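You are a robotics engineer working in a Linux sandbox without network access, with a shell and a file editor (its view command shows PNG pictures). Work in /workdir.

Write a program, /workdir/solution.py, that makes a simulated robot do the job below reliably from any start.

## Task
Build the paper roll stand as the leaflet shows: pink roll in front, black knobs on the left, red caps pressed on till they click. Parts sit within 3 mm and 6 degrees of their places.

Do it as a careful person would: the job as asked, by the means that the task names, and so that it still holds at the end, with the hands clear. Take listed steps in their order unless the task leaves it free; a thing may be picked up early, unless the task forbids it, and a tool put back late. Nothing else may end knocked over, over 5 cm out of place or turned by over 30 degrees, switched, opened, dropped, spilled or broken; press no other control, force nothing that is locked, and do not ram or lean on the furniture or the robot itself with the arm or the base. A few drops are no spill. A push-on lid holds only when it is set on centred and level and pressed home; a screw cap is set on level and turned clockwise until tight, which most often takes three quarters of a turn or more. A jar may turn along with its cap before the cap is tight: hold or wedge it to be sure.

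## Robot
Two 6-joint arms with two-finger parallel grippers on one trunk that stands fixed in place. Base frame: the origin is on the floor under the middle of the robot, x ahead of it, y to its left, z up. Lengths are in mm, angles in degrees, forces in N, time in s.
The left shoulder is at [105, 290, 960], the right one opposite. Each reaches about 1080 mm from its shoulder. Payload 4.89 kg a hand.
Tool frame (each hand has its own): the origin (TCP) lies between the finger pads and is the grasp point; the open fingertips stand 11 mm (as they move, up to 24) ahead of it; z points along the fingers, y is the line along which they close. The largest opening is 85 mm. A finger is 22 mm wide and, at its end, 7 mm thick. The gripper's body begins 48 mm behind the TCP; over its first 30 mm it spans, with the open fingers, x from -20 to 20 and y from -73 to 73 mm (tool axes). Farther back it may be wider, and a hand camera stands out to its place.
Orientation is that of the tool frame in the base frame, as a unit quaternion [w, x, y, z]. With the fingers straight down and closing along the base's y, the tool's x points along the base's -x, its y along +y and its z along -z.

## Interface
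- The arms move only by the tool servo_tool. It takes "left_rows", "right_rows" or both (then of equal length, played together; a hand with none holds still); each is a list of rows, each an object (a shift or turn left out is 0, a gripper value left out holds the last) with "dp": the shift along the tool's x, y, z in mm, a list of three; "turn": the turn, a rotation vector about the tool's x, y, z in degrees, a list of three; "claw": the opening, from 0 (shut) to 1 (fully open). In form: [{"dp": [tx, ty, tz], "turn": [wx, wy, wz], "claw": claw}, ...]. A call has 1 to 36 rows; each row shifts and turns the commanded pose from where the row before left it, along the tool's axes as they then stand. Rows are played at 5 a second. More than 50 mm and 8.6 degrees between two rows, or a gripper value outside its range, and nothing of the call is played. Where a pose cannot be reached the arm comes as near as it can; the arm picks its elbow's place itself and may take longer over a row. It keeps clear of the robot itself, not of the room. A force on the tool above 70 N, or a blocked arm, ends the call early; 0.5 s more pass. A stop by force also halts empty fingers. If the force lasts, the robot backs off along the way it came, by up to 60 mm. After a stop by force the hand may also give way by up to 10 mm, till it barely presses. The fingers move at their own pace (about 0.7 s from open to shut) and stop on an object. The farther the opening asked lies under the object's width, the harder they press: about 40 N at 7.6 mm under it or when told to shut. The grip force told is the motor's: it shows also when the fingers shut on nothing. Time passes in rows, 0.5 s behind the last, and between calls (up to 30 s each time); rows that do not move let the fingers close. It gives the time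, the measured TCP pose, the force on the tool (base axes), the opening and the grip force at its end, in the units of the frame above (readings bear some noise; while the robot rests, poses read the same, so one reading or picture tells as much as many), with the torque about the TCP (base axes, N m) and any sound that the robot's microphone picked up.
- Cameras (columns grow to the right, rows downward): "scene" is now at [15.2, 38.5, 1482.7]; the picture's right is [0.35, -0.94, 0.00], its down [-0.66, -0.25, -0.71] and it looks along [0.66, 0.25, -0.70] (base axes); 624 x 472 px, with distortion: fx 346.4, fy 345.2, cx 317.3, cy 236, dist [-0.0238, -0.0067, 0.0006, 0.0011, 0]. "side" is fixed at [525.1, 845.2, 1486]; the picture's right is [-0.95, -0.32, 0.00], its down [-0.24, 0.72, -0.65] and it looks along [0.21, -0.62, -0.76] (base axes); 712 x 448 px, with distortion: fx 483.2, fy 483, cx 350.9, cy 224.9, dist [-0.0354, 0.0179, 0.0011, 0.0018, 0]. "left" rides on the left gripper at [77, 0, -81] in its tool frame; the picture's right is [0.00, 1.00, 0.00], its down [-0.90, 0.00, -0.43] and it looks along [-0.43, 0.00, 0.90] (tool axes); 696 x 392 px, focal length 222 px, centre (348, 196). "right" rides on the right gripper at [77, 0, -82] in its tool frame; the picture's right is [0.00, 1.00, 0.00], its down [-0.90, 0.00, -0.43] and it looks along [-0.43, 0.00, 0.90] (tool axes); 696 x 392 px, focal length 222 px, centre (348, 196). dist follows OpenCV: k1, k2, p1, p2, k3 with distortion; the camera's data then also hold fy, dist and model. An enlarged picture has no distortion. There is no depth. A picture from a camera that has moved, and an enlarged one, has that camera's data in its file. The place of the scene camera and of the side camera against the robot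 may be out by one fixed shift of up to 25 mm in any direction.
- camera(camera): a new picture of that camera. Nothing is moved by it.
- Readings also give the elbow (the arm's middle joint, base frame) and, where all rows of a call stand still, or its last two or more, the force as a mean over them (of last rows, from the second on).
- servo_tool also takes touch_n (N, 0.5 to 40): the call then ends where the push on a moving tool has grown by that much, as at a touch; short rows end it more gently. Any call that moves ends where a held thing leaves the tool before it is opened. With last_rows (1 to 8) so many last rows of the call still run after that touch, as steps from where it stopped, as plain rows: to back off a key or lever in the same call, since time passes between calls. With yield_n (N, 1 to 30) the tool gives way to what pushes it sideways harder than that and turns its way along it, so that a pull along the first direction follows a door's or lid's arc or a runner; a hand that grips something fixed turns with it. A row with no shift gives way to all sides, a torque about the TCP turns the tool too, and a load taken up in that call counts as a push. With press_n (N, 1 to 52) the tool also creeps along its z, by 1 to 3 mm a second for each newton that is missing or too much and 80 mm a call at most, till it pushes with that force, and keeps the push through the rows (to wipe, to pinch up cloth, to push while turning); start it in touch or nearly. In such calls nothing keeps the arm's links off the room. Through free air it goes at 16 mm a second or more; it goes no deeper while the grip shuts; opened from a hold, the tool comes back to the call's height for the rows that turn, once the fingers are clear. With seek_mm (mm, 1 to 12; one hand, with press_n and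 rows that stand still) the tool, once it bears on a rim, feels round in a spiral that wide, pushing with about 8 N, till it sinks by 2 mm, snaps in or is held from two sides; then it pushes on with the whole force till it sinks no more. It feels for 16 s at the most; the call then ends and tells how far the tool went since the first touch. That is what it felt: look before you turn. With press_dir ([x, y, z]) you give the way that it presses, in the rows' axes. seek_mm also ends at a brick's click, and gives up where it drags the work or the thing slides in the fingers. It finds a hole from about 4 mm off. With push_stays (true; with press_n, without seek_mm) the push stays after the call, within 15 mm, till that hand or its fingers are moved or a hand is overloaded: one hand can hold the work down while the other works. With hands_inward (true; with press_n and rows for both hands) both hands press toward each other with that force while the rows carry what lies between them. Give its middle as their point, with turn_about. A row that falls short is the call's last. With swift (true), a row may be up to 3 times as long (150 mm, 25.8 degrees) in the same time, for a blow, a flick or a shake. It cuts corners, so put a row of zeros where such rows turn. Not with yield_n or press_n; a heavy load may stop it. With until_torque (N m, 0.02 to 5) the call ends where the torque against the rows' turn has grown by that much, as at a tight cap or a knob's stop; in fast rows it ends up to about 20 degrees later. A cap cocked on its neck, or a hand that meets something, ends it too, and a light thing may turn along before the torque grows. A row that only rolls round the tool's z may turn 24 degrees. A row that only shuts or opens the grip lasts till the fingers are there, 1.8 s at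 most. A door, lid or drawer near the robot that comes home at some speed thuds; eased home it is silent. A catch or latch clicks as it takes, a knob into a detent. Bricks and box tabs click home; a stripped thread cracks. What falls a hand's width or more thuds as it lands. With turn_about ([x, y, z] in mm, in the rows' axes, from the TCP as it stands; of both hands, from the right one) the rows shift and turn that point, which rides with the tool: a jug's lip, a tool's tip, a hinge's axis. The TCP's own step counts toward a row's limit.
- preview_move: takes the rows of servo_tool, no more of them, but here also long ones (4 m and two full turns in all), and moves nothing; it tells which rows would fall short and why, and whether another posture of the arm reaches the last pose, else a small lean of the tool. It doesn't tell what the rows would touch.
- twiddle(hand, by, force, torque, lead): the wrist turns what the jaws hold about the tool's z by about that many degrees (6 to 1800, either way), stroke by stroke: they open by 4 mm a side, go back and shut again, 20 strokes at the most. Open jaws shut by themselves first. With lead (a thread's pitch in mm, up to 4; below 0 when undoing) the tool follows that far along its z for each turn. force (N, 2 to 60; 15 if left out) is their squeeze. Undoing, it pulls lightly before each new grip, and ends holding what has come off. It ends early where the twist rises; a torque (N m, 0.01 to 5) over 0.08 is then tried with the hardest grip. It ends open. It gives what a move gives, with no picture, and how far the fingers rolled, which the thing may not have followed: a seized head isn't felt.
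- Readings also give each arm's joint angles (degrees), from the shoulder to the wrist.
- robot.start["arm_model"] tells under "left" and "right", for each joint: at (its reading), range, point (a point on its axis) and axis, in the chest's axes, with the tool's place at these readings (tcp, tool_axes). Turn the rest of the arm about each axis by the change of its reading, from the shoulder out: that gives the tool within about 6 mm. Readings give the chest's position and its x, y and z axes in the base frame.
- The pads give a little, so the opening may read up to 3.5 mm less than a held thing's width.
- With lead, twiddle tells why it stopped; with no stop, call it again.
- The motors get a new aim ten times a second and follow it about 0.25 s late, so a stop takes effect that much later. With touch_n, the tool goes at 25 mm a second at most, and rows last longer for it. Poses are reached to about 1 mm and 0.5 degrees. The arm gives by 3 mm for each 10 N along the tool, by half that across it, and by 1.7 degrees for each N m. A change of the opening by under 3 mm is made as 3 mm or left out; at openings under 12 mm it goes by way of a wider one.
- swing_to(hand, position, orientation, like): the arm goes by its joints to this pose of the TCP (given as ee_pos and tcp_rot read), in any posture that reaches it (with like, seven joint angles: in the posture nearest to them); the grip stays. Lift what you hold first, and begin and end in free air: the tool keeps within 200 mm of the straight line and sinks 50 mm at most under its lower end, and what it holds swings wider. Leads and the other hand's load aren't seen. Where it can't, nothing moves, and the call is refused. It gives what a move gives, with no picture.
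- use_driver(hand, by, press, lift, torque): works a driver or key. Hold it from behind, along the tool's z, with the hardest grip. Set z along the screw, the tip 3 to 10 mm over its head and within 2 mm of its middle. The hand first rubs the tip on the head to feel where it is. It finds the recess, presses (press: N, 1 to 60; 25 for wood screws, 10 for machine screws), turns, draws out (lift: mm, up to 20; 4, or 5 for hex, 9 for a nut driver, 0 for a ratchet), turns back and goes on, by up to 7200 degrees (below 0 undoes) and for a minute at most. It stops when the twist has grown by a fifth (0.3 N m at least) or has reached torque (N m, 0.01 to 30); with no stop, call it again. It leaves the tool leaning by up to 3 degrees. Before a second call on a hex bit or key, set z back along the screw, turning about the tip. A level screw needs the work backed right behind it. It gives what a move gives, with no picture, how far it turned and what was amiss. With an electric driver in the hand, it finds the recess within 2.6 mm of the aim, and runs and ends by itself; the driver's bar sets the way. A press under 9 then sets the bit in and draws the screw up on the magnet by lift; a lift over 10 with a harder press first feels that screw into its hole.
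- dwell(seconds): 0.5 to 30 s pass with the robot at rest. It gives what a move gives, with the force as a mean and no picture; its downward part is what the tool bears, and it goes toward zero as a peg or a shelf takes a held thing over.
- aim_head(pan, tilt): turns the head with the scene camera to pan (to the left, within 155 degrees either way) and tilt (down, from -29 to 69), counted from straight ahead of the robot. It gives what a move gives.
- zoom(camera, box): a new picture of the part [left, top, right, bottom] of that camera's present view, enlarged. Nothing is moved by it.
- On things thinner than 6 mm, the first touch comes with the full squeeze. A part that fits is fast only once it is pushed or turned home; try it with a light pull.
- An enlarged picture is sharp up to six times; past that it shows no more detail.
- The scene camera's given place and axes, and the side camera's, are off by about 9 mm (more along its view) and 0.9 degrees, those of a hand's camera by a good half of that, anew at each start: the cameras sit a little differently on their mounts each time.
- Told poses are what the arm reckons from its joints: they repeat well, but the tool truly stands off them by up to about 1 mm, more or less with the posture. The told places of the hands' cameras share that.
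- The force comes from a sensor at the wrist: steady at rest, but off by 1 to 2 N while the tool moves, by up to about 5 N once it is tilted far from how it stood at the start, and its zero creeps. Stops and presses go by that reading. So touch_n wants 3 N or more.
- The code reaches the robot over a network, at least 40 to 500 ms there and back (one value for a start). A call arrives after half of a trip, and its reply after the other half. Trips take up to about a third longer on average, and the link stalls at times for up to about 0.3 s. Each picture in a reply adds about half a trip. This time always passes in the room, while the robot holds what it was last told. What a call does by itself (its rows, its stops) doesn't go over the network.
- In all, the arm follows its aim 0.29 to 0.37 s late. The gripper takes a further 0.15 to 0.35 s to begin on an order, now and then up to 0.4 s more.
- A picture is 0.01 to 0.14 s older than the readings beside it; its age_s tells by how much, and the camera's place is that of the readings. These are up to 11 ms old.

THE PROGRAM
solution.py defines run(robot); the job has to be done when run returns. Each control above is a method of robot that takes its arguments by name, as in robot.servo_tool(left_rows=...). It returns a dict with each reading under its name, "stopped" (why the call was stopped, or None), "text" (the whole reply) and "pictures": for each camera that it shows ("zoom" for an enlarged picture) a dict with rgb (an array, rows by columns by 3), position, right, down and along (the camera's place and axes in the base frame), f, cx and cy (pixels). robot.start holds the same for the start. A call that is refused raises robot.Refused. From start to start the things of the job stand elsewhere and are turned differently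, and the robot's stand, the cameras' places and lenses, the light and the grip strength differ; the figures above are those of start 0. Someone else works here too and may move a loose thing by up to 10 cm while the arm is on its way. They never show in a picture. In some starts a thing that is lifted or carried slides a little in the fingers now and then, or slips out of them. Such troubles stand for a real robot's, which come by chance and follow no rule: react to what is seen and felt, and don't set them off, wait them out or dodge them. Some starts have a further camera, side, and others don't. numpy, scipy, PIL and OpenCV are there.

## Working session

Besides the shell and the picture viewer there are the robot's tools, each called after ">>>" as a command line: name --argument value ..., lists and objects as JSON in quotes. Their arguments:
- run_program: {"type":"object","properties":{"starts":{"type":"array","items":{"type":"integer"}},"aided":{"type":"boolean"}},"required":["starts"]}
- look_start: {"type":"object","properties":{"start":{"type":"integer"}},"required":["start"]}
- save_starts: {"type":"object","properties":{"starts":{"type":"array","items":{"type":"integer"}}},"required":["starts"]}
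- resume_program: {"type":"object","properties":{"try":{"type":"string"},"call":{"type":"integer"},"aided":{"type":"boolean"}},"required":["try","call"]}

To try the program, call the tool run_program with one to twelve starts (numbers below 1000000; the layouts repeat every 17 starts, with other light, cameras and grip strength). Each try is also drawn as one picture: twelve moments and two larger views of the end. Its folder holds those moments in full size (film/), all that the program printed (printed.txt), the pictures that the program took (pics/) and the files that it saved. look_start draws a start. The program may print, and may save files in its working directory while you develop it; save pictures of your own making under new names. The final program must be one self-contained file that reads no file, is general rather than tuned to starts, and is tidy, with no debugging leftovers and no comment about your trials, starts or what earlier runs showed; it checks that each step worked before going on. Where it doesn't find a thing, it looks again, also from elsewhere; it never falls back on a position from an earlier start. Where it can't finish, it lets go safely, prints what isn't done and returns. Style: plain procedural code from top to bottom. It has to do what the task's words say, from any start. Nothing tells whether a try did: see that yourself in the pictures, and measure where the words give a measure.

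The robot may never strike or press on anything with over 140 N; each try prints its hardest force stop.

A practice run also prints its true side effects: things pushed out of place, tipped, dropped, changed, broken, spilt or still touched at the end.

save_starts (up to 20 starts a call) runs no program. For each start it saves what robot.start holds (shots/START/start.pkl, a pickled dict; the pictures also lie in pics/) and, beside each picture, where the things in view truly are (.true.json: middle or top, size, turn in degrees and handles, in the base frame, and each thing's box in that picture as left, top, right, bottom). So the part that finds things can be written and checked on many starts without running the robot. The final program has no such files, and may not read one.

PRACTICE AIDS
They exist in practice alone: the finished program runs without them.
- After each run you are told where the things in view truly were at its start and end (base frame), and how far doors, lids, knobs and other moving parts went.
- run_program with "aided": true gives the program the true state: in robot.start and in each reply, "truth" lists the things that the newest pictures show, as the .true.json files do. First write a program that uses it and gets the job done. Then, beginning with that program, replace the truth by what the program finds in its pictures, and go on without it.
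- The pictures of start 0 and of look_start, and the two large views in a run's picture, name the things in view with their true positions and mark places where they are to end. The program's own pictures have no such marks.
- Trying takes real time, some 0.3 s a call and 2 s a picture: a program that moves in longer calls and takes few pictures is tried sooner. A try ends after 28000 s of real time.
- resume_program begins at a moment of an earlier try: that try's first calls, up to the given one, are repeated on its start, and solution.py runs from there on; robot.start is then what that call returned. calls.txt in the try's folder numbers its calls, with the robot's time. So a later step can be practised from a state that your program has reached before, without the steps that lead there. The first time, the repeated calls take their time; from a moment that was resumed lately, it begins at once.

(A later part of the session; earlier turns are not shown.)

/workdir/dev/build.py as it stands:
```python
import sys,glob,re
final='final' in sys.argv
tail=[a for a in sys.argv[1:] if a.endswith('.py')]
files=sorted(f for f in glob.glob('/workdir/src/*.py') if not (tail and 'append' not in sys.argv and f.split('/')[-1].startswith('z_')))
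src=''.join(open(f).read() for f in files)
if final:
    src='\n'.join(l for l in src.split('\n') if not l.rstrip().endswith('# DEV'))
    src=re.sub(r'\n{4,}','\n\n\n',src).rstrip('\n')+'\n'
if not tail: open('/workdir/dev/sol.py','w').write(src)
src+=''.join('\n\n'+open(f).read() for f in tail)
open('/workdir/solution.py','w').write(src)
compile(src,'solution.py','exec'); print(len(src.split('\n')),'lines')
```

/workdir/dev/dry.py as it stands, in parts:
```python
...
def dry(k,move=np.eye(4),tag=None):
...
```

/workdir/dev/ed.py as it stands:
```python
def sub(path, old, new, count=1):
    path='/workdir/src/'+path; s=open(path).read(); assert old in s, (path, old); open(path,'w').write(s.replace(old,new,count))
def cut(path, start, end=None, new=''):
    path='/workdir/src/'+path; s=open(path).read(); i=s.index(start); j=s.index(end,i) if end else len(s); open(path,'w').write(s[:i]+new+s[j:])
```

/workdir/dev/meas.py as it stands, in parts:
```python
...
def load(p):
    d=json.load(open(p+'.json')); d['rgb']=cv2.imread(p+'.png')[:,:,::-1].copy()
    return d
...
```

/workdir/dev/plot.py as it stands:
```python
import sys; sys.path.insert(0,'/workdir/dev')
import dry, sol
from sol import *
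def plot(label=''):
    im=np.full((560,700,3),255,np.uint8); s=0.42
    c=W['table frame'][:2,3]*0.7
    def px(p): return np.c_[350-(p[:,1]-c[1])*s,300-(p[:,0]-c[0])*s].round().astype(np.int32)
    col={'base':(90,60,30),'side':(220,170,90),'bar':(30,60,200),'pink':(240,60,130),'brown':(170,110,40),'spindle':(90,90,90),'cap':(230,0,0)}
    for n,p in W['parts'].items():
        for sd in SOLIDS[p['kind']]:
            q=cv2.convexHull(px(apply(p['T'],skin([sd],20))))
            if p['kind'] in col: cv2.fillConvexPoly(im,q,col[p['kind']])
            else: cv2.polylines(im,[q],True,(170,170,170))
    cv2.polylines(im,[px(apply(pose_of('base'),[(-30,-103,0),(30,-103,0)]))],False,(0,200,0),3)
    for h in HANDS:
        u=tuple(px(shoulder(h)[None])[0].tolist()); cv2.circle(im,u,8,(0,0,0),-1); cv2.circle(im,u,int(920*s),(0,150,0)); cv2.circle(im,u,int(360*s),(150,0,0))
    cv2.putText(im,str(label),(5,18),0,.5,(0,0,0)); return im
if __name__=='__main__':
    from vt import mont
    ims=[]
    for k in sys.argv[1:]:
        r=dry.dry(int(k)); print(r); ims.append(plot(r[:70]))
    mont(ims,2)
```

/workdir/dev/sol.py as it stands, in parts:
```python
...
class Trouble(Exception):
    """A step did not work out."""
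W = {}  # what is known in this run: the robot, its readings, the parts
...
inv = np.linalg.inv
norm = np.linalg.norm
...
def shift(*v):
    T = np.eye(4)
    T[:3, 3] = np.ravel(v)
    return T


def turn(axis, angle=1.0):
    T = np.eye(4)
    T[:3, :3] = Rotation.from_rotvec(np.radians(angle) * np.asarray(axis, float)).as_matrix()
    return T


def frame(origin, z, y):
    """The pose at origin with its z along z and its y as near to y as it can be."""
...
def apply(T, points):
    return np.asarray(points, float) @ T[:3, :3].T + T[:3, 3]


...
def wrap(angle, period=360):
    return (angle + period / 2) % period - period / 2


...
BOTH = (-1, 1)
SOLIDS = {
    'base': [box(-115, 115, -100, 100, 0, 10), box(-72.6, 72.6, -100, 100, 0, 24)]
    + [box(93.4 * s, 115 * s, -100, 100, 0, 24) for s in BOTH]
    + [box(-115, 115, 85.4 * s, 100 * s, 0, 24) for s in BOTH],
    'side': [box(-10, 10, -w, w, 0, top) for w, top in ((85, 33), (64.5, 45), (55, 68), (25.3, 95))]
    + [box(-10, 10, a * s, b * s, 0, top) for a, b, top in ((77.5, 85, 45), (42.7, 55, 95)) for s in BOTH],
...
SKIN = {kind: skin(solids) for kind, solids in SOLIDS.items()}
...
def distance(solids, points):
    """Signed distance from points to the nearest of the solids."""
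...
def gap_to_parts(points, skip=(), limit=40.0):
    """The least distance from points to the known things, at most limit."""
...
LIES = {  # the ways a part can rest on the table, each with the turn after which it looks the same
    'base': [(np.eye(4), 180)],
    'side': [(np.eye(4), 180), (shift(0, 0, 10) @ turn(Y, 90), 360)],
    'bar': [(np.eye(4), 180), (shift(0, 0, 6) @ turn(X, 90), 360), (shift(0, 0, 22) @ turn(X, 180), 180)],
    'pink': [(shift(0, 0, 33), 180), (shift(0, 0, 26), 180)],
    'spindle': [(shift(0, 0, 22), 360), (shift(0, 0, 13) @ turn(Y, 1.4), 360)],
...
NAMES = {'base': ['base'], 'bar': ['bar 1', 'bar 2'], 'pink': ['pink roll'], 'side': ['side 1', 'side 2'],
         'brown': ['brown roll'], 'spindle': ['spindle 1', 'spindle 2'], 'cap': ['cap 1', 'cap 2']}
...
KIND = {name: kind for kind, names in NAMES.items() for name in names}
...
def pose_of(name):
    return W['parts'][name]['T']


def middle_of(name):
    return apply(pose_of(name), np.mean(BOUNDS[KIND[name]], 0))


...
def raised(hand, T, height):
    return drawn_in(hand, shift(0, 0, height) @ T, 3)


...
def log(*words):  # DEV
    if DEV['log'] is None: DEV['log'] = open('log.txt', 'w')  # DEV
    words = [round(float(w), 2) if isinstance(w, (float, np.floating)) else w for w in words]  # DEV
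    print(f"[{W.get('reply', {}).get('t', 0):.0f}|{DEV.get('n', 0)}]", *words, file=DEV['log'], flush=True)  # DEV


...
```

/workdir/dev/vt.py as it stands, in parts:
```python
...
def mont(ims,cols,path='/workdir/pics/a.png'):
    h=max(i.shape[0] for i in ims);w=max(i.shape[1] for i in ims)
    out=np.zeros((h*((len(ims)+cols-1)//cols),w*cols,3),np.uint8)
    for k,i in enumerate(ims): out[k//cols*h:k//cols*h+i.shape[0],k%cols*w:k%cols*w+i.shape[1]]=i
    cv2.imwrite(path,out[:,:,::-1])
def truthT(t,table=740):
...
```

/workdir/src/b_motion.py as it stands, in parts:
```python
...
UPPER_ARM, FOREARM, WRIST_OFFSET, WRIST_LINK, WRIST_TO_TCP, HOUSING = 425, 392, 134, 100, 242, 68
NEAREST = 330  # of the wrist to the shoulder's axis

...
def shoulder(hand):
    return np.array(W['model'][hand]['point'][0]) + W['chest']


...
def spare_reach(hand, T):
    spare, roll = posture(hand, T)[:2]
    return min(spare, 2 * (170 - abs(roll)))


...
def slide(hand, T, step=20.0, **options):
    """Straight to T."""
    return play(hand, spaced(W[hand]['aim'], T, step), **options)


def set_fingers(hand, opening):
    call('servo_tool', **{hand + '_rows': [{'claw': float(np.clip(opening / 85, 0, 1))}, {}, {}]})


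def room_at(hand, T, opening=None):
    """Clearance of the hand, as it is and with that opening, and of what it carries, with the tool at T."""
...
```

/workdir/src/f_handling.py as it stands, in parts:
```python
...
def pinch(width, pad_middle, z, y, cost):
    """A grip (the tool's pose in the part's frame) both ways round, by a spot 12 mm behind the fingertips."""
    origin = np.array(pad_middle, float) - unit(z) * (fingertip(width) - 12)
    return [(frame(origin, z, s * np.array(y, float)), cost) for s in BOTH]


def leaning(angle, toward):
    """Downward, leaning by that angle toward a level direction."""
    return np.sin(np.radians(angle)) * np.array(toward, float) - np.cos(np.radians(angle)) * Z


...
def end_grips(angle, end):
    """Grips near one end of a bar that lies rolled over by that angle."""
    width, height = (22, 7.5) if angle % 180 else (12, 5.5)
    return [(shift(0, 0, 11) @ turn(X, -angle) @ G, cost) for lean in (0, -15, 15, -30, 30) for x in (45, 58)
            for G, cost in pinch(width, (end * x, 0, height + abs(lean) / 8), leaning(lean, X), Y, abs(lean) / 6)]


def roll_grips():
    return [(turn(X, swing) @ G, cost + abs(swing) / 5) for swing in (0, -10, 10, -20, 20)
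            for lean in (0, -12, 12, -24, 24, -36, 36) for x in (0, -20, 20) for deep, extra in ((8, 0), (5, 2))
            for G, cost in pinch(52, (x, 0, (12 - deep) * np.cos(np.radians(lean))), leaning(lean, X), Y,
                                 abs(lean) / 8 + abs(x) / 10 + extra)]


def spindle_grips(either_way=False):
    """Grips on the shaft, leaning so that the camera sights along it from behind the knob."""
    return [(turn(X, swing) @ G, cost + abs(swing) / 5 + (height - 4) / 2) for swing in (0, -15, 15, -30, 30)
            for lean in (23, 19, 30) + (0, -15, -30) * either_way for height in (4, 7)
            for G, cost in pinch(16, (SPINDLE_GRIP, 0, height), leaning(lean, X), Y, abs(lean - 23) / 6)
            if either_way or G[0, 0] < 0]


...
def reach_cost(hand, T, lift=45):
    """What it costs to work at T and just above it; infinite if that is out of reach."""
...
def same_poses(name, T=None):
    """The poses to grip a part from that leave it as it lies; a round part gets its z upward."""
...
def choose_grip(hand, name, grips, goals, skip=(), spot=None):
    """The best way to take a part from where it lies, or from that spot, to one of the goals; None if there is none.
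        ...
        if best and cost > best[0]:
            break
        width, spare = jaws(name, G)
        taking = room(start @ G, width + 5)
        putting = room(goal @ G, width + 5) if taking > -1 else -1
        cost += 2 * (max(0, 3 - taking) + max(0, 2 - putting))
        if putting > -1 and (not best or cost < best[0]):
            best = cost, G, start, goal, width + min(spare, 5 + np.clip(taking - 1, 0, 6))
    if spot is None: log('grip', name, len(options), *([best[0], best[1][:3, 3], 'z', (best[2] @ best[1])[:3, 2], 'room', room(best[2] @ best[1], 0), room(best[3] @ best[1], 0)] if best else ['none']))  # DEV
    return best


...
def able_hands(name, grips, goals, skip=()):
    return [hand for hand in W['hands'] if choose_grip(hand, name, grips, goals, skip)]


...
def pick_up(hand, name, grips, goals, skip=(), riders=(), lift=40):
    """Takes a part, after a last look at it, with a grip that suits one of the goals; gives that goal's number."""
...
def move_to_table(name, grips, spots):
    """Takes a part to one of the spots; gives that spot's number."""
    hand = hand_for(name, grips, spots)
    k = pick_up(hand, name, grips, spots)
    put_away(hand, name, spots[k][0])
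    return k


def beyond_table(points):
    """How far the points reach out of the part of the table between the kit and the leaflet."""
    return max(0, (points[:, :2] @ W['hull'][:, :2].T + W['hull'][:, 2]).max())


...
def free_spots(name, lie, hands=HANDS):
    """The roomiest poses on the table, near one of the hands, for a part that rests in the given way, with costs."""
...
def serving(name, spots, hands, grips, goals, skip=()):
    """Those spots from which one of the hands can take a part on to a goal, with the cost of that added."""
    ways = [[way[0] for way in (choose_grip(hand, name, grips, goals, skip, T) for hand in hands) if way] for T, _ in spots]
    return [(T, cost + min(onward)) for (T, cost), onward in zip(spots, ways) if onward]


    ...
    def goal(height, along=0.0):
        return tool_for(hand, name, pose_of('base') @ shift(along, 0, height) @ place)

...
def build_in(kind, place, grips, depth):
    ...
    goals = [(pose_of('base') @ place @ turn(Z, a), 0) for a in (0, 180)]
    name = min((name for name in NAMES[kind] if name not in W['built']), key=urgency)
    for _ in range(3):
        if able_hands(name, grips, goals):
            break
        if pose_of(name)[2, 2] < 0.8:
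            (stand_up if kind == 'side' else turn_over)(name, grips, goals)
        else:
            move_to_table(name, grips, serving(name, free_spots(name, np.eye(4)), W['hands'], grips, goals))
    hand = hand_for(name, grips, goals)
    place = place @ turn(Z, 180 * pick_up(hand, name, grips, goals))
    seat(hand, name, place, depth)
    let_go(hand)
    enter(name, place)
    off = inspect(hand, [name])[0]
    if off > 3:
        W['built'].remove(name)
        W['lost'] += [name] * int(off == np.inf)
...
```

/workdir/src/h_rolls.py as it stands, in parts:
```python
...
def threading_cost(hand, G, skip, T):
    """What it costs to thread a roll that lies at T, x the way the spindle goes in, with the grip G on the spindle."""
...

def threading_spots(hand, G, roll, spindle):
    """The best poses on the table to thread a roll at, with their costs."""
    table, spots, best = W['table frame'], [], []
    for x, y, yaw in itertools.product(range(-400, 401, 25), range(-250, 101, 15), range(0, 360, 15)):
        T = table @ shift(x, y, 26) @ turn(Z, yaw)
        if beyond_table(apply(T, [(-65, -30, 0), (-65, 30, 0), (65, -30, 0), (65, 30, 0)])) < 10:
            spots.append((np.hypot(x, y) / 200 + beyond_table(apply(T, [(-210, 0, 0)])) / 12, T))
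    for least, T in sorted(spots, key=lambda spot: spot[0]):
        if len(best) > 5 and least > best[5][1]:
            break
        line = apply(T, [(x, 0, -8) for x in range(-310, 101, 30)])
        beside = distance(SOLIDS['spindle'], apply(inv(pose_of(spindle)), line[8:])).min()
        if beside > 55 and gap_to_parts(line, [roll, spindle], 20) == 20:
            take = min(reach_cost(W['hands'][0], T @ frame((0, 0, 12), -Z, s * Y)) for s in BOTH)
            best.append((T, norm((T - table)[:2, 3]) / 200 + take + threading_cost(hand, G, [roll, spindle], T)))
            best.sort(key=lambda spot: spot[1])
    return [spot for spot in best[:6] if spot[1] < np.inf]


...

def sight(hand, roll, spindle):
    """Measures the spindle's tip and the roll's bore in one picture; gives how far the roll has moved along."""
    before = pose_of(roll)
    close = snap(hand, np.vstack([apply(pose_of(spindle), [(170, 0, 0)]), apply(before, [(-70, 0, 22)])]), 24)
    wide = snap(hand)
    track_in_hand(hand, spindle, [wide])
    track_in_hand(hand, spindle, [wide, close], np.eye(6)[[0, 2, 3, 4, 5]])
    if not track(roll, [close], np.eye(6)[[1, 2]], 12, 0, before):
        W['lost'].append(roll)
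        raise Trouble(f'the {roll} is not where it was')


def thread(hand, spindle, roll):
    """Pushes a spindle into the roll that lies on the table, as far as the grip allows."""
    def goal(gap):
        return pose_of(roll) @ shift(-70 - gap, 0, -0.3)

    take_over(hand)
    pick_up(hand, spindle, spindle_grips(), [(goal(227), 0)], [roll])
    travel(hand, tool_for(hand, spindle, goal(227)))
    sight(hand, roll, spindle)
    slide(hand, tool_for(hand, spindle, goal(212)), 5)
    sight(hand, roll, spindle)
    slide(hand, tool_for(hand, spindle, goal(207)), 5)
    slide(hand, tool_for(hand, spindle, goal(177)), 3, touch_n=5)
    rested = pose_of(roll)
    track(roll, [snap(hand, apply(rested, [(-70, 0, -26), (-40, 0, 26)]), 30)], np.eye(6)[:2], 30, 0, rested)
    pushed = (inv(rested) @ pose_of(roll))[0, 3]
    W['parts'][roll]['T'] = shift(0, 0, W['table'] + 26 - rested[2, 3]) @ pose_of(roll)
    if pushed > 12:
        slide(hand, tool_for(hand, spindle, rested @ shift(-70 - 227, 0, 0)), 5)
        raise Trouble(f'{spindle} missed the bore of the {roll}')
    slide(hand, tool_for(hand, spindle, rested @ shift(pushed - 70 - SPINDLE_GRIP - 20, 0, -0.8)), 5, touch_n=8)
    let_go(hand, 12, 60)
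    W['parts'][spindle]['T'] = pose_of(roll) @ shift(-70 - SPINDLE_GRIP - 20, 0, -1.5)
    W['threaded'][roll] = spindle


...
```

>>> run_program --starts '[77]'

```text
start 77: the program ran to its end; ended at 4 s after 24 calls; force stops 0; side effects: none; picture: runs/023_start77/film.png
truly, at the start (base frame, mm): roll stand base middle [699.0, -476.0, 752.0], turned -134.0 degrees; slotted side middle [555.0, -552.0, 787.0], turned -138.0 degrees; notched bar middle [648.0, -252.0, 751.0], turned -127.0 degrees; slotted side middle [548.0, -645.0, 787.0], turned -152.0 degrees; notched bar middle [626.0, -353.0, 751.0], turned -141.0 degrees; pink bag paper roll middle [935.0, -337.0, 775.0], turned -123.0 degrees; spindle middle [848.0, -153.0, 762.0], turned -38.0 degrees; brown bag paper roll middle [894.0, -400.0, 775.0], turned -123.0 degrees; spindle middle [886.0, -183.0, 762.0], turned 143.0 degrees; spindle cap middle [367.0, -630.0, 751.0], turned 12.0 degrees; spindle cap middle [483.0, -713.0, 751.0], turned -29.0 degrees; blue sleeve middle [263.0, -680.0, 774.0], turned -135.0 degrees; pink sleeve middle [325.0, -742.0, 774.0], turned -135.0 degrees; plain tube middle [203.0, -740.0, 787.0], turned -135.0 degrees; green sleeve middle [387.0, -805.0, 774.0], turned -135.0 degrees; plain tube middle [265.0, -803.0, 787.0], turned -135.0 degrees
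truly, at the end (base frame, mm): roll stand base middle [699.0, -476.0, 752.0], turned -134.0 degrees; slotted side middle [555.0, -552.0, 787.0], turned -138.0 degrees; notched bar middle [648.0, -252.0, 751.0], turned -127.0 degrees; slotted side middle [548.0, -645.0, 787.0], turned -152.0 degrees; notched bar middle [626.0, -353.0, 751.0], turned -141.0 degrees; pink bag paper roll middle [935.0, -337.0, 775.0], turned -123.0 degrees; spindle middle [848.0, -153.0, 762.0], turned -38.0 degrees; brown bag paper roll middle [894.0, -400.0, 775.0], turned -123.0 degrees; spindle middle [886.0, -183.0, 762.0], turned 143.0 degrees; spindle cap middle [367.0, -630.0, 751.0], turned 12.0 degrees; spindle cap middle [483.0, -713.0, 751.0], turned -29.0 degrees; blue sleeve middle [263.0, -680.0, 774.0], turned -135.0 degrees; pink sleeve middle [325.0, -742.0, 774.0], turned -135.0 degrees; plain tube middle [203.0, -740.0, 787.0], turned -135.0 degrees; green sleeve middle [387.0, -805.0, 774.0], turned -135.0 degrees; plain tube middle [265.0, -803.0, 787.0], turned -135.0 degrees
left -50 ["left hand would fall short: row 7, 8, 9 (row 7: the arm would meet the robot's body; short", "left hand would fall short: row 7, 8, 9 (row 7: the arm would meet the robot's body; short", 'every row is in reach']
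left -20 ["left hand would fall short: row 7, 8, 9 (row 7: the arm would meet the robot's body; short", "left hand would fall short: row 7, 8, 9 (row 7: the arm would meet the robot's body; short", 'every row is in reach']
left 10 ["left hand would fall short: row 7, 8, 9 (row 7: the arm would meet the robot's body; short", "left hand would fall short: row 7, 8, 9 (row 7: the arm would meet the robot's body; short", 'every row is in reach']
left 40 ["left hand would fall short: row 7, 8, 9 (row 7: the arm would meet the robot's body; short", "left hand would fall short: row 7, 8, 9 (row 7: the arm would meet the robot's body; short", 'every row is in reach']
right -50 ["right hand would fall short: row 7, 8, 9 (row 7: the arm would meet the robot's body; shor", "right hand would fall short: row 7, 8, 9 (row 7: the arm would meet the robot's body; shor", 'every row is in reach']
right -20 ["right hand would fall short: row 7, 8, 9 (row 7: the arm would meet the robot's body; shor", "right hand would fall short: row 7, 8, 9 (row 7: the arm would meet the robot's body; shor", 'every row is in reach']
right 10 ["right hand would fall short: row 7, 8, 9 (row 7: the arm would meet the robot's body; shor", "right hand would fall short: row 7, 8, 9 (row 7: the arm would meet the robot's body; shor", 'every row is in reach']
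right 40 ["right hand would fall short: row 7, 8, 9 (row 7: the arm would meet the robot's body; shor", "right hand would fall short: row 7, 8, 9 (row 7: the arm would meet the robot's body; shor", 'every row is in reach']
```

```bash
cd /workdir && python - <<'E'
import sys; sys.path.insert(0,'dev')
from ed import *
sub('b_motion.py',"NEAREST = 330","NEAREST = 300")
cut('h_rolls.py','def threading_spots','def sight','''def threading_spots(hand, grips, roll, spindle, moving=False):
    """The best poses on the table to thread a roll at, with their costs; beside the spindle, unless that is moving."""
    table, spots, best = W['table frame'], [], []
    for x, y, yaw in itertools.product(range(-400, 401, 25), range(-250, 101, 15), range(0, 360, 15)):
        T = table @ shift(x, y, 26) @ turn(Z, yaw)
        if beyond_table(apply(T, [(-65, -30, 0), (-65, 30, 0), (65, -30, 0), (65, 30, 0)])) < 10:
            spots.append((np.hypot(x, y) / 200 + beyond_table(apply(T, [(-210, 0, 0)])) / 12, T))
    for least, T in sorted(spots, key=lambda spot: spot[0]):
        if len(best) > 5 and least > best[5][1]:
            break
        line = apply(T, [(x, 0, -8) for x in range(-310, 101, 30)])
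        beside = distance(SOLIDS['spindle'], apply(inv(pose_of(spindle)), line[8:])).min()
        if (moving or beside > 55) and gap_to_parts(line, [roll, spindle], 20) == 20:
            take = min(reach_cost(W['hands'][0], T @ frame((0, 0, 12), -Z, s * Y)) for s in BOTH)
            cost = min(threading_cost(hand, G, [roll, spindle], T) + extra for G, extra in grips)
            best.append((T, norm((T - table)[:2, 3]) / 200 + take + cost))
            best.sort(key=lambda spot: spot[1])
    return [spot for spot in best[:6] if spot[1] < np.inf]


def threading_grips(hand, spindle):
    """The best few grips for threading that the hand can take the spindle with where it lies."""
    ways = [choose_grip(hand, spindle, [grip], [(same_poses(spindle)[0], 0)]) for grip in spindle_grips()]
    ways = sorted(filter(None, ways), key=lambda way: way[0])[:4]
    return [(G, (cost - ways[0][0]) / 2) for cost, G, *_ in ways]


def shift_for_threading(roll, spindle):
    """Lays a spindle where it can be taken the right way for threading."""
    hand, grips = W['hands'][0], spindle_grips()[:6:2]
    for lane, _ in threading_spots(hand, grips, roll, spindle, True):
        W['parts']['way'] = {'kind': 'cradle', 'T': lane @ shift(0, 0, -26) @ turn(Z, 90)}
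        spots = free_spots(spindle, LIES['spindle'][1][0], [hand])
        del W['parts']['way']
        spots = serving(spindle, spots, [hand], grips, [(lane @ shift(-297, 0, 0), 0)])
        if able_hands(spindle, spindle_grips(True), spots):
            return move_to_table(spindle, spindle_grips(True), spots)
    raise Trouble(f'there is no room to thread the {roll}')


def lay_out(roll):
    """Gets a roll and a spindle to lie so that one hand can thread them; gives that hand and the spindle."""
    spare = sorted(set(NAMES['spindle']) - set(W['threaded'].values()),
                   key=lambda name: norm(middle_of(name) - shoulder(W['hands'][0])))
    for attempt in range(2):
        if attempt:
            shift_for_threading(roll, spare[0])
        for hand, spindle in itertools.product(W['hands'], spare):
            grips = threading_grips(hand, spindle)
            for (G, _), T in itertools.product(grips, [same_poses(roll)[0] @ turn(Z, a) for a in (0, 180)]):
                if T[2, 3] < W['table'] + 29 and threading_cost(hand, G, [roll, spindle], T) < 14:
                    W['parts'][roll]['T'] = T
                    return hand, spindle
            spots = threading_spots(hand, grips, roll, spindle) if grips else []
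            spots = [(T @ turn(Z, a), cost) for T, cost in spots for a in (0, 180)]
            if able_hands(roll, roll_grips(), spots):
                turned = move_to_table(roll, roll_grips(), spots) % 2
                W['parts'][roll]['T'] = pose_of(roll) @ turn(Z, 180 * turned)
                return hand, spindle
    raise Trouble(f'there is no room to thread the {roll}')


''')
sub('h_rolls.py',"""    pick_up(hand, spindle, spindle_grips(), [(goal(227), 0)], [roll])
""","""    grips = [(G, cost + min(30, threading_cost(hand, G, [roll, spindle], pose_of(roll)))) for G, cost in spindle_grips()]
    pick_up(hand, spindle, grips, [(goal(227), 0)], [roll])
""")
sub('f_handling.py',"    if spot is None: log('grip'","    if spot is None and len(grips) > 1: log('grip'")
E
python dev/build.py
cat > dev/syn.py <<'E'
"""python dev/syn.py from to | =seeds : dry runs on mixed-up layouts"""
import sys; sys.path.insert(0,'/workdir/dev')
import dry
from dry import *
real=dry.things
GROUPS=[('roll stand base',),('slotted side',),('notched bar',),('pink bag paper roll','brown bag paper roll'),('spindle',),('spindle cap',)]
def normal(k):
    th=real(k); right=k in (9,11,16); R=turn(Z,135 if right else 90)
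    off=np.array([50*right,50*(k in (2,4,10,11,14,16)),0])
    return [dict(name=t['name'],centre=apply(R,t['centre'])-off,yaw=t['yaw']+(135 if right else 90)) for t in th]
N=[normal(k) for k in range(17)]
def synth(seed):
    g=np.random.default_rng(seed); right=g.random()<0.5; off=np.array([50*right,50*(g.random()<.5),0])
    R=turn(Z,-135 if right else -90); base_turn=g.choice([0,0,0,0,90,90,-90,180])
    while True:
        out=[]
        for grp in GROUPS:
            while True:
                ts=[dict(t) for t in N[g.integers(17)] if t['name'] in grp]
                if len(ts)==(1 if 'base' in grp[0] else 2) or grp[0]=='spindle' and ts: break
            d=np.r_[g.uniform(-12,12,2),0]
            for t in ts:
                t['centre']=apply(R,t['centre']+d+off); t['yaw']=t['yaw']-(135 if right else 90)
                if 'base' in grp[0]: t['yaw']=wrap(t['yaw']+(135 if right else 90),90)-(135 if right else 90)+base_turn
            out+=ts
        P=[truthT(t) for t in out]
        if all(distance(SOLIDS[a[0]],apply(inv(a[1])@b[1],SKIN[b[0]][::3])).min()>(14 if a[0] not in('pink','brown','spindle') and b[0] not in('pink','brown','spindle') or {a[0],b[0]} in ({'pink','brown'},{'spindle'}) else 30) for a,b in itertools.combinations(P,2)):
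            return out,(int(g.choice([9,11,16,77])) if right else int(g.integers(9))),f"{'R' if right else 'L'}{off[1]}/{base_turn}"
def one(seed):
    th,k,d=synth(seed); dry.things=lambda k: th
    return d+' '+dry.dry(k,tag=f's{seed}')
if __name__=='__main__':
    from multiprocessing import Pool
    ks=[int(a) for a in sys.argv[1][1:].split(',')] if sys.argv[1][0]=='=' else range(int(sys.argv[1]),int(sys.argv[2]))
    n=0
    with Pool(2) as p:
        for l in p.imap(one,ks):
            if l.endswith(' ok'): n+=1
            else: print(l[:170],flush=True)
    print('ok',n,'of',len(ks))
E
export OMP_NUM_THREADS=1; time python dev/dry.py 9 11 16 77 2 12
```

```text
2194 lines
9 right built 10 drags 1 t 525 cpu 32 ok
11 right built 10 drags 3 t 598 cpu 32 ok
16 right built 10 drags 1 t 541 cpu 35 ok
77 right built 10 drags 1 t 527 cpu 32 ok
2 left built 10 drags 4 t 660 cpu 37 ok
12 left built 10 drags 2 t 608 cpu 29 ok
real	1m42.382s
user	3m17.688s
sys	0m0.159s
```

```bash
cd /workdir && export OMP_NUM_THREADS=1; time timeout 570 python dev/syn.py 0 30
```

```text
Traceback (most recent call last):
  File "/workdir/dev/syn.py", line 5, in <module>
    real=dry.things
         ^^^^^^^^^^
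AttributeError: 'function' object has no attribute 'things'

real	0m0.406s
user	0m0.375s
sys	0m0.021s
```

```bash
cd /workdir && export OMP_NUM_THREADS=1; sed -i 's/^import dry$/import dry as D/; s/real=dry.things/real=D.things/; s/dry.things=lambda/D.things=lambda/; s/+dry.dry(k/+D.dry(k/' dev/syn.py; time python dev/syn.py 0 60 > /tmp/syn0.txt 2>&1; cat /tmp/syn0.txt
```

```text
Still running in the background as job /tmp/bash_jobs.1000/64da1c23eeae (pid 6545).
```

```bash
cat /tmp/syn0.txt
```

```text
L50/-90 s10 left built 3 drags 1 t 133 cpu 9 TROUBLE neither hand can take bar 2 where it is to go @build_in>move_to_table>hand_for
ok 59 of 60
```

```bash
cd /workdir && export OMP_NUM_THREADS=1; tail -12 dry/s10.txt | cut -c1-200; grep "stand cost\|drag " dry/s10.txt | cut -c1-200; cat > /tmp/a.py <<'E'
import sys; sys.path.insert(0,'/workdir/dev')
import syn
from plot import *
from vt import mont
ims=[]
for k in sys.argv[1:]:
    r=syn.one(int(k)); ims.append(plot(r[:60]))
mont(ims,2)
E
cp /tmp/a.py dev/synplot.py; python dev/synplot.py 10
```

```text
[93|0] grip bar 1 64 0.46 [ 0.    0.   28.84] z [ 0.  0. -1.] room 6.59 8
[105|0] closed 12.0 F [0. 0. 0.] 0
[106|0] lifted bar 1 F [0. 0. 0.] [0, 0, 0]
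[118|0] seat bar 1 0 [-0. -0. -5.] [0. 0. 0.]
[133|0] misfits {'bar 1': 0.0}
[133|0] grip bar 2 72 none
[133|0] grip bar 2 0 none
[133|0] grip bar 2 72 none
[133|0] grip bar 2 0 none
[133|0] grip bar 2 1024 none
[133|0] grip bar 2 411 none
[133|0] TROUBLE neither hand can take bar 2 where it is to go
[6|0] stand cost inf 8.04 4.1
[9|0] drag [891.74 219.9 ] -178.0 -> [860.71 248.83 740.  ] 0 grip [104.2    0.    36.58] [ 0.  0. -1.]
```

View /workdir/pics/a.png

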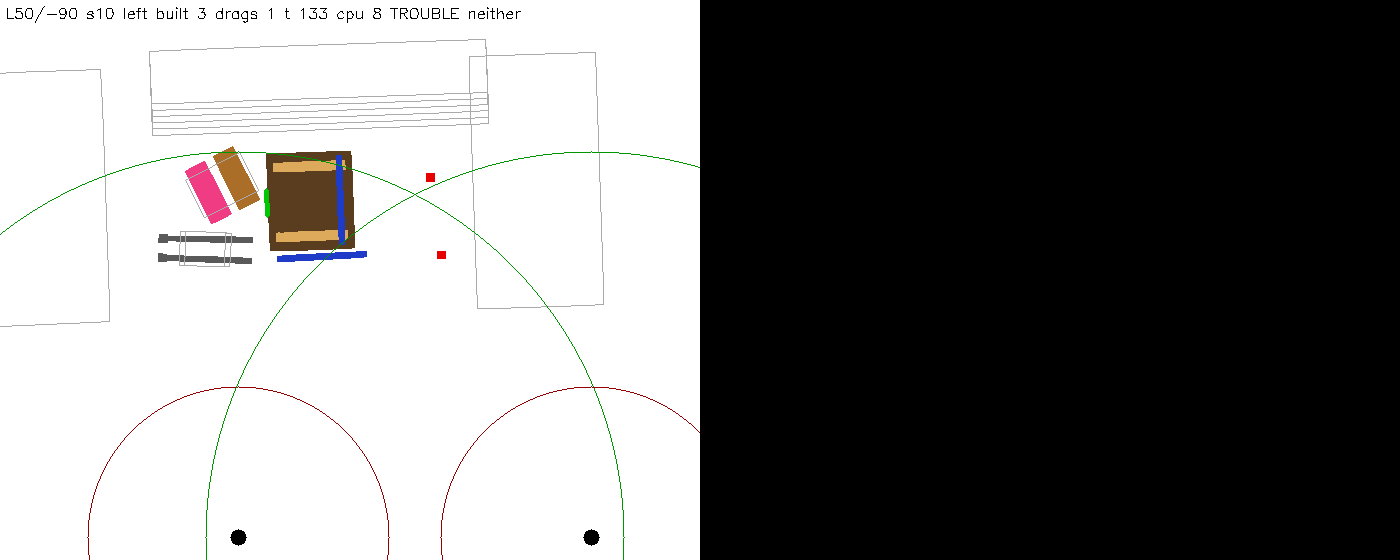

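```bash
cd /workdir && export OMP_NUM_THREADS=1; python - <<'E'
import sys; sys.path.insert(0,'dev')
from ed import *
cut('f_handling.py',"    return [(shift(0, 0, 11) @ turn(X, -angle)","\n\ndef roll_grips",'''    return [(shift(0, 0, 11) @ turn(X, -angle) @ G, cost + extra)
            for lean in (0, -15, 15, -30, 30, -42, 42) for x, extra in ((45, 0), (58, 0), (95, 6))
            for G, cost in pinch(width, (end * x, 0, height + abs(lean) / 8), leaning(lean, X), Y, abs(lean) / 6)]
''')
sub('f_handling.py',"""            move_to_table(name, grips, serving(name, free_spots(name, np.eye(4)), W['hands'], grips, goals))
""","""            holds = grips if kind == 'side' else grips + end_grips(0, 1) + end_grips(0, -1)
            move_to_table(name, holds, serving(name, free_spots(name, np.eye(4)), W['hands'], grips, goals))
""")
E
python dev/build.py; python dev/syn.py =10; cat dev/dry2.py; (python dev/syn.py 60 160 > /tmp/syn1.txt 2>&1 &)
```

```text
2196 lines
ok 1 of 1
"""dry runs with a part knocked over or moved: python dev/dry2.py mode n"""
import sys; sys.path.insert(0,'/workdir/dev')
import dry, sol
from sol import *
mode=sys.argv[1]
orig=dry.fake_survey
def free(n): 
    p=apply(pose_of(n),SKIN[KIND[n]]); return gap_to_parts(p,[n,'leaflet','things on the left'],5)>0.5 and beyond_table(middle_of(n)[None])<40
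def upset(seed):
    r=np.random.default_rng(seed)
    def f(k,move):
        orig(k,move)
        n={'side':'side %d','cap':'cap %d','capmove':'cap %d','capup':'cap %d','bar':'bar %d','barup':'bar %d','spindle':'spindle %d','sidemove':'side %d','barmove':'bar %d','roll':'%s'}[mode]
        n=n%(ROLLS[seed%2] if mode=='roll' else 1+seed%2); T0=pose_of(n)
        for i in range(500):
            d=r.uniform(-70,70,2); c=middle_of(n) if i==0 else c
            if mode=='side': T=shift(*d*.6,0)@T0@turn(Z,r.uniform(-30,30)+180*r.integers(2))@LIES['side'][1][0]
            elif mode=='cap': T=shift(*(c[:2]+d),740)@turn(Z,r.uniform(0,360))@LIES['cap'][1][0]
            elif mode=='capup': T=shift(*(c[:2]+d),740)@LIES['cap'][2][0]
            elif mode=='bar': T=shift(*d*.4,0)@T0@turn(Z,r.uniform(-15,15)+180*r.integers(2))@LIES['bar'][1][0]
            elif mode=='barup': T=shift(*d*.4,0)@T0@turn(Z,r.uniform(-15,15))@LIES['bar'][2][0]
            elif mode=='spindle': T=shift(*(T0[:2,3]+1.4*d),740)@turn(Z,heading(T0[:,0])+r.uniform(-30,30))@LIES['spindle'][1][0]
            elif mode=='roll': T=shift(*(c[:2]+2*d),766)@turn(Z,heading(T0[:,0])+r.uniform(-30,30))
            else: T=shift(*d,0)@T0@turn(X if mode=='capmove' else Z,r.uniform(-15,15))
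            W['parts'][n]['T']=T
            if free(n): break
        else: W['parts'][n]['T']=T0; log('NOT UPSET')
        log('upset',n,pose_of(n)[:3,3],pose_of(n)[:3,2],pose_of(n)[:3,0])
    return f
def one(seed):
    dry.fake_survey=upset(seed); return dry.dry(seed%17,tag=f'{mode}{seed}')
if __name__=='__main__':
    from multiprocessing import Pool
    ks=range(int(sys.argv[2])) if len(sys.argv)==3 and not sys.argv[2].startswith('=') else [int(a.lstrip('=')) for a in sys.argv[2:]]
    with Pool(2) as p:
        for l in p.imap(one,ks): print(l,flush=True)
```

```bash
cd /workdir && cat > dev/t_sab.py <<'E'
_pick_up = pick_up
SAB = {}
def pick_up(hand, name, *a, **k):
    if not SAB:
        SAB['todo'] = PLAN(int(round(W['robot'].start['left_ee_pos'][0] * 10)))
        print('sabotage', SAB['todo'])
    r = _pick_up(hand, name, *a, **k)
    kind = KIND[name] + ('+' if k.get('riders') else '')
    if kind in SAB['todo']:
        SAB['todo'].remove(kind)
        arm = W[hand]
        slide(hand, raised(hand, arm['aim'], 30))
        T, m = pose_of(name), middle_of(name)
        axis = T[:3, 1] if kind == 'side' else arm['aim'][:3, 1] if kind == 'cap' else T[:3, 0]
        tilt = {'side': 25, 'bar': 45, 'cap': 40}.get(kind, 0)
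        aside = 50 * W['table frame'][:3, :3] @ [0.6, -0.8, 0] * (kind in ('spindle', 'pink', 'brown'))
        opts = [shift(m + aside) @ turn(axis, s * tilt) @ shift(-m) @ arm['aim'] for s in BOTH]
        slide(hand, max(opts, key=lambda G: min(room_at(hand, G), spare_reach(hand, G))))
        set_fingers(hand, 85)
        log('SABOTAGE', name)
        names, arm['load'] = list(arm['load']), {}
        W['lost'] += names
        raise Trouble(f'{name} dropped for a test')
    return r
def PLAN(n):
    return [['side', 'cap'], ['bar', 'spindle']][n % 2]
E
python dev/build.py append dev/t_sab.py; python - <<'E'
import pickle
for k in range(17): print(k,int(round(pickle.load(open(f'/workdir/shots/{k}/start.pkl','rb'))['left_ee_pos'][0]*10))%2,end='; ')
E
```

```text
2224 lines
0 0; 1 0; 2 1; 3 0; 4 0; 5 0; 6 0; 7 1; 8 1; 9 1; 10 0; 11 1; 12 1; 13 1; 14 0; 15 1; 16 0; 
```

>>> run_program --starts '[0,8,16,13]'

```text
start 0: the program ran to its end; ended at 892 s after 432 calls; force stops 0; side effects: none; picture: runs/024_start0/film.png
truly, at the start (base frame, mm): roll stand base middle [820.0, 215.0, 752.0], turned -91.0 degrees; slotted side middle [798.0, 38.0, 787.0], turned -98.0 degrees; notched bar middle [661.0, 184.0, 751.0], turned -91.0 degrees; slotted side middle [732.0, -10.0, 787.0], turned -90.0 degrees; notched bar middle [692.0, 220.0, 751.0], turned -90.0 degrees; pink bag paper roll middle [880.0, 499.0, 775.0], turned -114.0 degrees; spindle middle [652.0, 503.0, 762.0], turned 9.0 degrees; brown bag paper roll middle [849.0, 431.0, 775.0], turned -114.0 degrees; spindle middle [699.0, 511.0, 762.0], turned -170.0 degrees; spindle cap middle [680.0, -65.0, 751.0], turned -75.0 degrees; spindle cap middle [860.0, -48.0, 751.0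], turned 64.0 degrees; blue sleeve middle [667.0, -245.0, 774.0], turned -90.0 degrees; spindle rest middle [675.0, 507.0, 751.0], turned 10.0 degrees; pink sleeve middle [755.0, -245.0, 774.0], turned -90.0 degrees; plain tube middle [667.0, -330.0, 787.0], turned -90.0 degrees; plain tube middle [755.0, -330.0, 787.0], turned -90.0 degrees
truly, at the end (base frame, mm): roll stand base middle [820.0, 215.0, 752.0], turned -91.0 degrees; slotted side middle [822.0, 298.0, 797.0], turned 89.0 degrees; notched bar middle [749.0, 216.0, 786.0], turned -91.0 degrees; slotted side middle [819.0, 132.0, 797.0], turned -91.0 degrees; notched bar middle [891.0, 214.0, 786.0], turned -91.0 degrees; pink bag paper roll middle [786.0, 215.0, 824.0], turned 179.0 degrees; spindle middle [786.0, 219.0, 826.0], turned -1.0 degrees; brown bag paper roll middle [855.0, 215.0, 824.0], turned 179.0 degrees; spindle middle [855.0, 218.0, 826.0], turned 179.0 degrees; spindle cap middle [784.0, 109.0, 826.0], turned 179.0 degrees; spindle cap middle [853.0, 108.0, 826.0], turned -1.0 degrees; paper roll stand leaflet middle [1077.0, 161.0, 873.0], turned -96.0 degrees; plain tube middle [667.0, -330.0, 787.0], turned -90.0 degrees; roll cradle middle [865.0, 466.0, 750.0], turned -114.0 degrees; pink sleeve middle [755.0, -245.0, 774.0], turned -90.0 degrees; blue sleeve middle [667.0, -245.0, 774.0], turned -90.0 degrees
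survey: not found: spindle 2
sabotage ['side', 'cap']
build_in: side 1 dropped for a test
press_cap: cap 1 dropped for a test
The stand is built.

start 8: the program ran to its end; ended at 829 s after 402 calls; force stops 0; side effects: none; picture: runs/024_start8/film.png
truly, at the start (base frame, mm): roll stand base middle [824.0, 207.0, 752.0], turned -85.0 degrees; slotted side middle [744.0, 38.0, 787.0], turned -96.0 degrees; notched bar middle [636.0, 196.0, 751.0], turned -92.0 degrees; slotted side middle [722.0, -12.0, 787.0], turned -89.0 degrees; notched bar middle [679.0, 231.0, 751.0], turned -87.0 degrees; pink bag paper roll middle [866.0, 483.0, 775.0], turned -120.0 degrees; spindle middle [644.0, 473.0, 762.0], turned -5.0 degrees; brown bag paper roll middle [828.0, 418.0, 775.0], turned -120.0 degrees; spindle middle [692.0, 469.0, 762.0], turned 176.0 degrees; spindle cap middle [677.0, -106.0, 751.0], turned 84.0 degrees; spindle cap middle [885.0, -19.0, 751.0], turned -10.0 degrees; spindle rest middle [668.0, 471.0, 751.0], turned -4.0 degrees; blue sleeve middle [667.0, -245.0, 774.0], turned -90.0 degrees; pink sleeve middle [755.0, -245.0, 774.0], turned -90.0 degrees; plain tube middle [667.0, -330.0, 787.0], turned -90.0 degrees; plain tube middle [755.0, -330.0, 787.0], turned -90.0 degrees
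truly, at the end (base frame, mm): roll stand base middle [825.0, 207.0, 752.0], turned -85.0 degrees; slotted side middle [817.0, 289.0, 797.0], turned -85.0 degrees; notched bar middle [754.0, 199.0, 786.0], turned -84.0 degrees; slotted side middle [833.0, 124.0, 797.0], turned -85.0 degrees; notched bar middle [896.0, 213.0, 786.0], turned -84.0 degrees; pink bag paper roll middle [791.0, 202.0, 824.0], turned -175.0 degrees; spindle middle [791.0, 207.0, 826.0], turned 5.0 degrees; brown bag paper roll middle [859.0, 210.0, 824.0], turned -175.0 degrees; spindle middle [859.0, 214.0, 826.0], turned -175.0 degrees; spindle cap middle [801.0, 98.0, 826.0], turned 5.0 degrees; spindle cap middle [869.0, 104.0, 826.0], turned 5.0 degrees; plain tube middle [667.0, -330.0, 787.0], turned -90.0 degrees; paper roll stand leaflet middle [1071.0, 356.0, 873.0], turned -91.0 degrees; roll cradle middle [847.0, 451.0, 750.0], turned -120.0 degrees; pink sleeve middle [755.0, -245.0, 774.0], turned -90.0 degrees; green sleeve middle [843.0, -245.0, 774.0], turned -90.0 degrees
sabotage ['bar', 'spindle']
build_in: bar 1 dropped for a test
hang_roll: spindle 1 dropped for a test
hang_roll: pink roll slipped out of the fingers
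The stand is built.

start 16: the program ran to its end; ended at 915 s after 417 calls; force stops 0; side effects: none; picture: runs/024_start16/film.png
truly, at the start (base frame, mm): roll stand base middle [748.0, -498.0, 752.0], turned -133.0 degrees; slotted side middle [612.0, -614.0, 787.0], turned -128.0 degrees; notched bar middle [624.0, -335.0, 751.0], turned -137.0 degrees; slotted side middle [525.0, -622.0, 787.0], turned -134.0 degrees; notched bar middle [603.0, -457.0, 751.0], turned -133.0 degrees; pink bag paper roll middle [1011.0, -367.0, 775.0], turned -148.0 degrees; spindle middle [871.0, -195.0, 762.0], turned -29.0 degrees; brown bag paper roll middle [947.0, -407.0, 775.0], turned -148.0 degrees; spindle middle [913.0, -218.0, 762.0], turned 152.0 degrees; spindle cap middle [462.0, -725.0, 751.0], turned -101.0 degrees; spindle cap middle [547.0, -754.0, 751.0], turned -139.0 degrees; blue sleeve middle [298.0, -716.0, 774.0], turned -135.0 degrees; pink sleeve middle [361.0, -778.0, 774.0], turned -135.0 degrees; green sleeve middle [423.0, -840.0, 774.0], turned -135.0 degrees; plain tube middle [238.0, -776.0, 787.0], turned -135.0 degrees; plain tube middle [301.0, -838.0, 787.0], turned -135.0 degrees
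truly, at the end (base frame, mm): roll stand base middle [664.0, -420.0, 752.0], turned -133.0 degrees; slotted side middle [721.0, -359.0, 797.0], turned -133.0 degrees; notched bar middle [612.0, -371.0, 786.0], turned -133.0 degrees; slotted side middle [608.0, -481.0, 797.0], turned -133.0 degrees; notched bar middle [716.0, -469.0, 786.0], turned -133.0 degrees; pink bag paper roll middle [639.0, -397.0, 824.0], turned 137.0 degrees; spindle middle [642.0, -394.0, 826.0], turned 137.0 degrees; brown bag paper roll middle [689.0, -444.0, 824.0], turned 137.0 degrees; spindle middle [692.0, -440.0, 826.0], turned 137.0 degrees; spindle cap middle [617.0, -521.0, 826.0], turned 137.0 degrees; spindle cap middle [567.0, -475.0, 826.0], turned -43.0 degrees; paper roll stand leaflet middle [812.0, -748.0, 873.0], turned -137.0 degrees; pink sleeve middle [361.0, -778.0, 774.0], turned -135.0 degrees; blue sleeve middle [298.0, -716.0, 774.0], turned -135.0 degrees; green sleeve middle [423.0, -840.0, 774.0], turned -135.0 degrees
sabotage ['side', 'cap']
build_in: side 1 dropped for a test
press_cap: cap 1 dropped for a test
The stand is built.

start 13: the program ran to its end; ended at 341 s after 154 calls; force stops 0; side effects: rolls bar1 on the floor; picture: runs/024_start13/film.png
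truly, at the start (base frame, mm): roll stand base middle [867.0, 220.0, 752.0], turned -93.0 degrees; slotted side middle [773.0, 51.0, 787.0], turned -84.0 degrees; notched bar middle [638.0, 193.0, 751.0], turned -82.0 degrees; slotted side middle [753.0, -1.0, 787.0], turned -94.0 degrees; notched bar middle [716.0, 228.0, 751.0], turned -86.0 degrees; pink bag paper roll middle [870.0, 472.0, 775.0], turned -93.0 degrees; spindle middle [689.0, 478.0, 762.0], turned -9.0 degrees; brown bag paper roll middle [867.0, 397.0, 775.0], turned -93.0 degrees; spindle middle [737.0, 470.0, 762.0], turned 172.0 degrees; spindle cap middle [634.0, -87.0, 751.0], turned -105.0 degrees; spindle cap middle [773.0, -73.0, 751.0], turned 26.0 degrees; blue sleeve middle [667.0, -245.0, 774.0], turned -90.0 degrees; spindle rest middle [713.0, 474.0, 751.0], turned -9.0 degrees; pink sleeve middle [755.0, -245.0, 774.0], turned -90.0 degrees; plain tube middle [667.0, -330.0, 787.0], turned -90.0 degrees; plain tube middle [755.0, -330.0, 787.0], turned -90.0 degrees
truly, at the end (base frame, mm): roll stand base middle [867.0, 220.0, 752.0], turned -93.0 degrees; slotted side middle [871.0, 302.0, 797.0], turned -93.0 degrees; notched bar middle [638.0, 193.0, 751.0], turned -82.0 degrees; slotted side middle [862.0, 137.0, 797.0], turned -93.0 degrees; notched bar middle [330.0, 41.0, 6.0], turned 174.0 degrees; pink bag paper roll middle [870.0, 472.0, 775.0], turned -93.0 degrees; spindle middle [689.0, 478.0, 762.0], turned -9.0 degrees; brown bag paper roll middle [867.0, 397.0, 775.0], turned -93.0 degrees; spindle middle [737.0, 470.0, 762.0], turned 172.0 degrees; spindle cap middle [634.0, -87.0, 751.0], turned -105.0 degrees; spindle cap middle [773.0, -73.0, 751.0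], turned 26.0 degrees; spindle rest middle [713.0, 474.0, 751.0], turned -9.0 degrees; plain tube middle [667.0, -330.0, 787.0], turned -90.0 degrees; roll cradle middle [869.0, 434.0, 750.0], turned -93.0 degrees; blue sleeve middle [667.0, -245.0, 774.0], turned -90.0 degrees; pink sleeve middle [755.0, -245.0, 774.0], turned -90.0 degrees
sabotage ['bar', 'spindle']
build_in: bar 1 dropped for a test
build_in: bar 1 did not stay where it was laid
build_in: bar 1 is not where it was
build_in: bar 1 is not where it was
build_in: bar 1 is not where it was
build_in: bar 1 is not where it was
Not finished: bar 1 is not where it was.  Parts not built in: bar 1, bar 2, pink roll, brown roll, spindle 1, spindle 2, cap 1, cap 2
```

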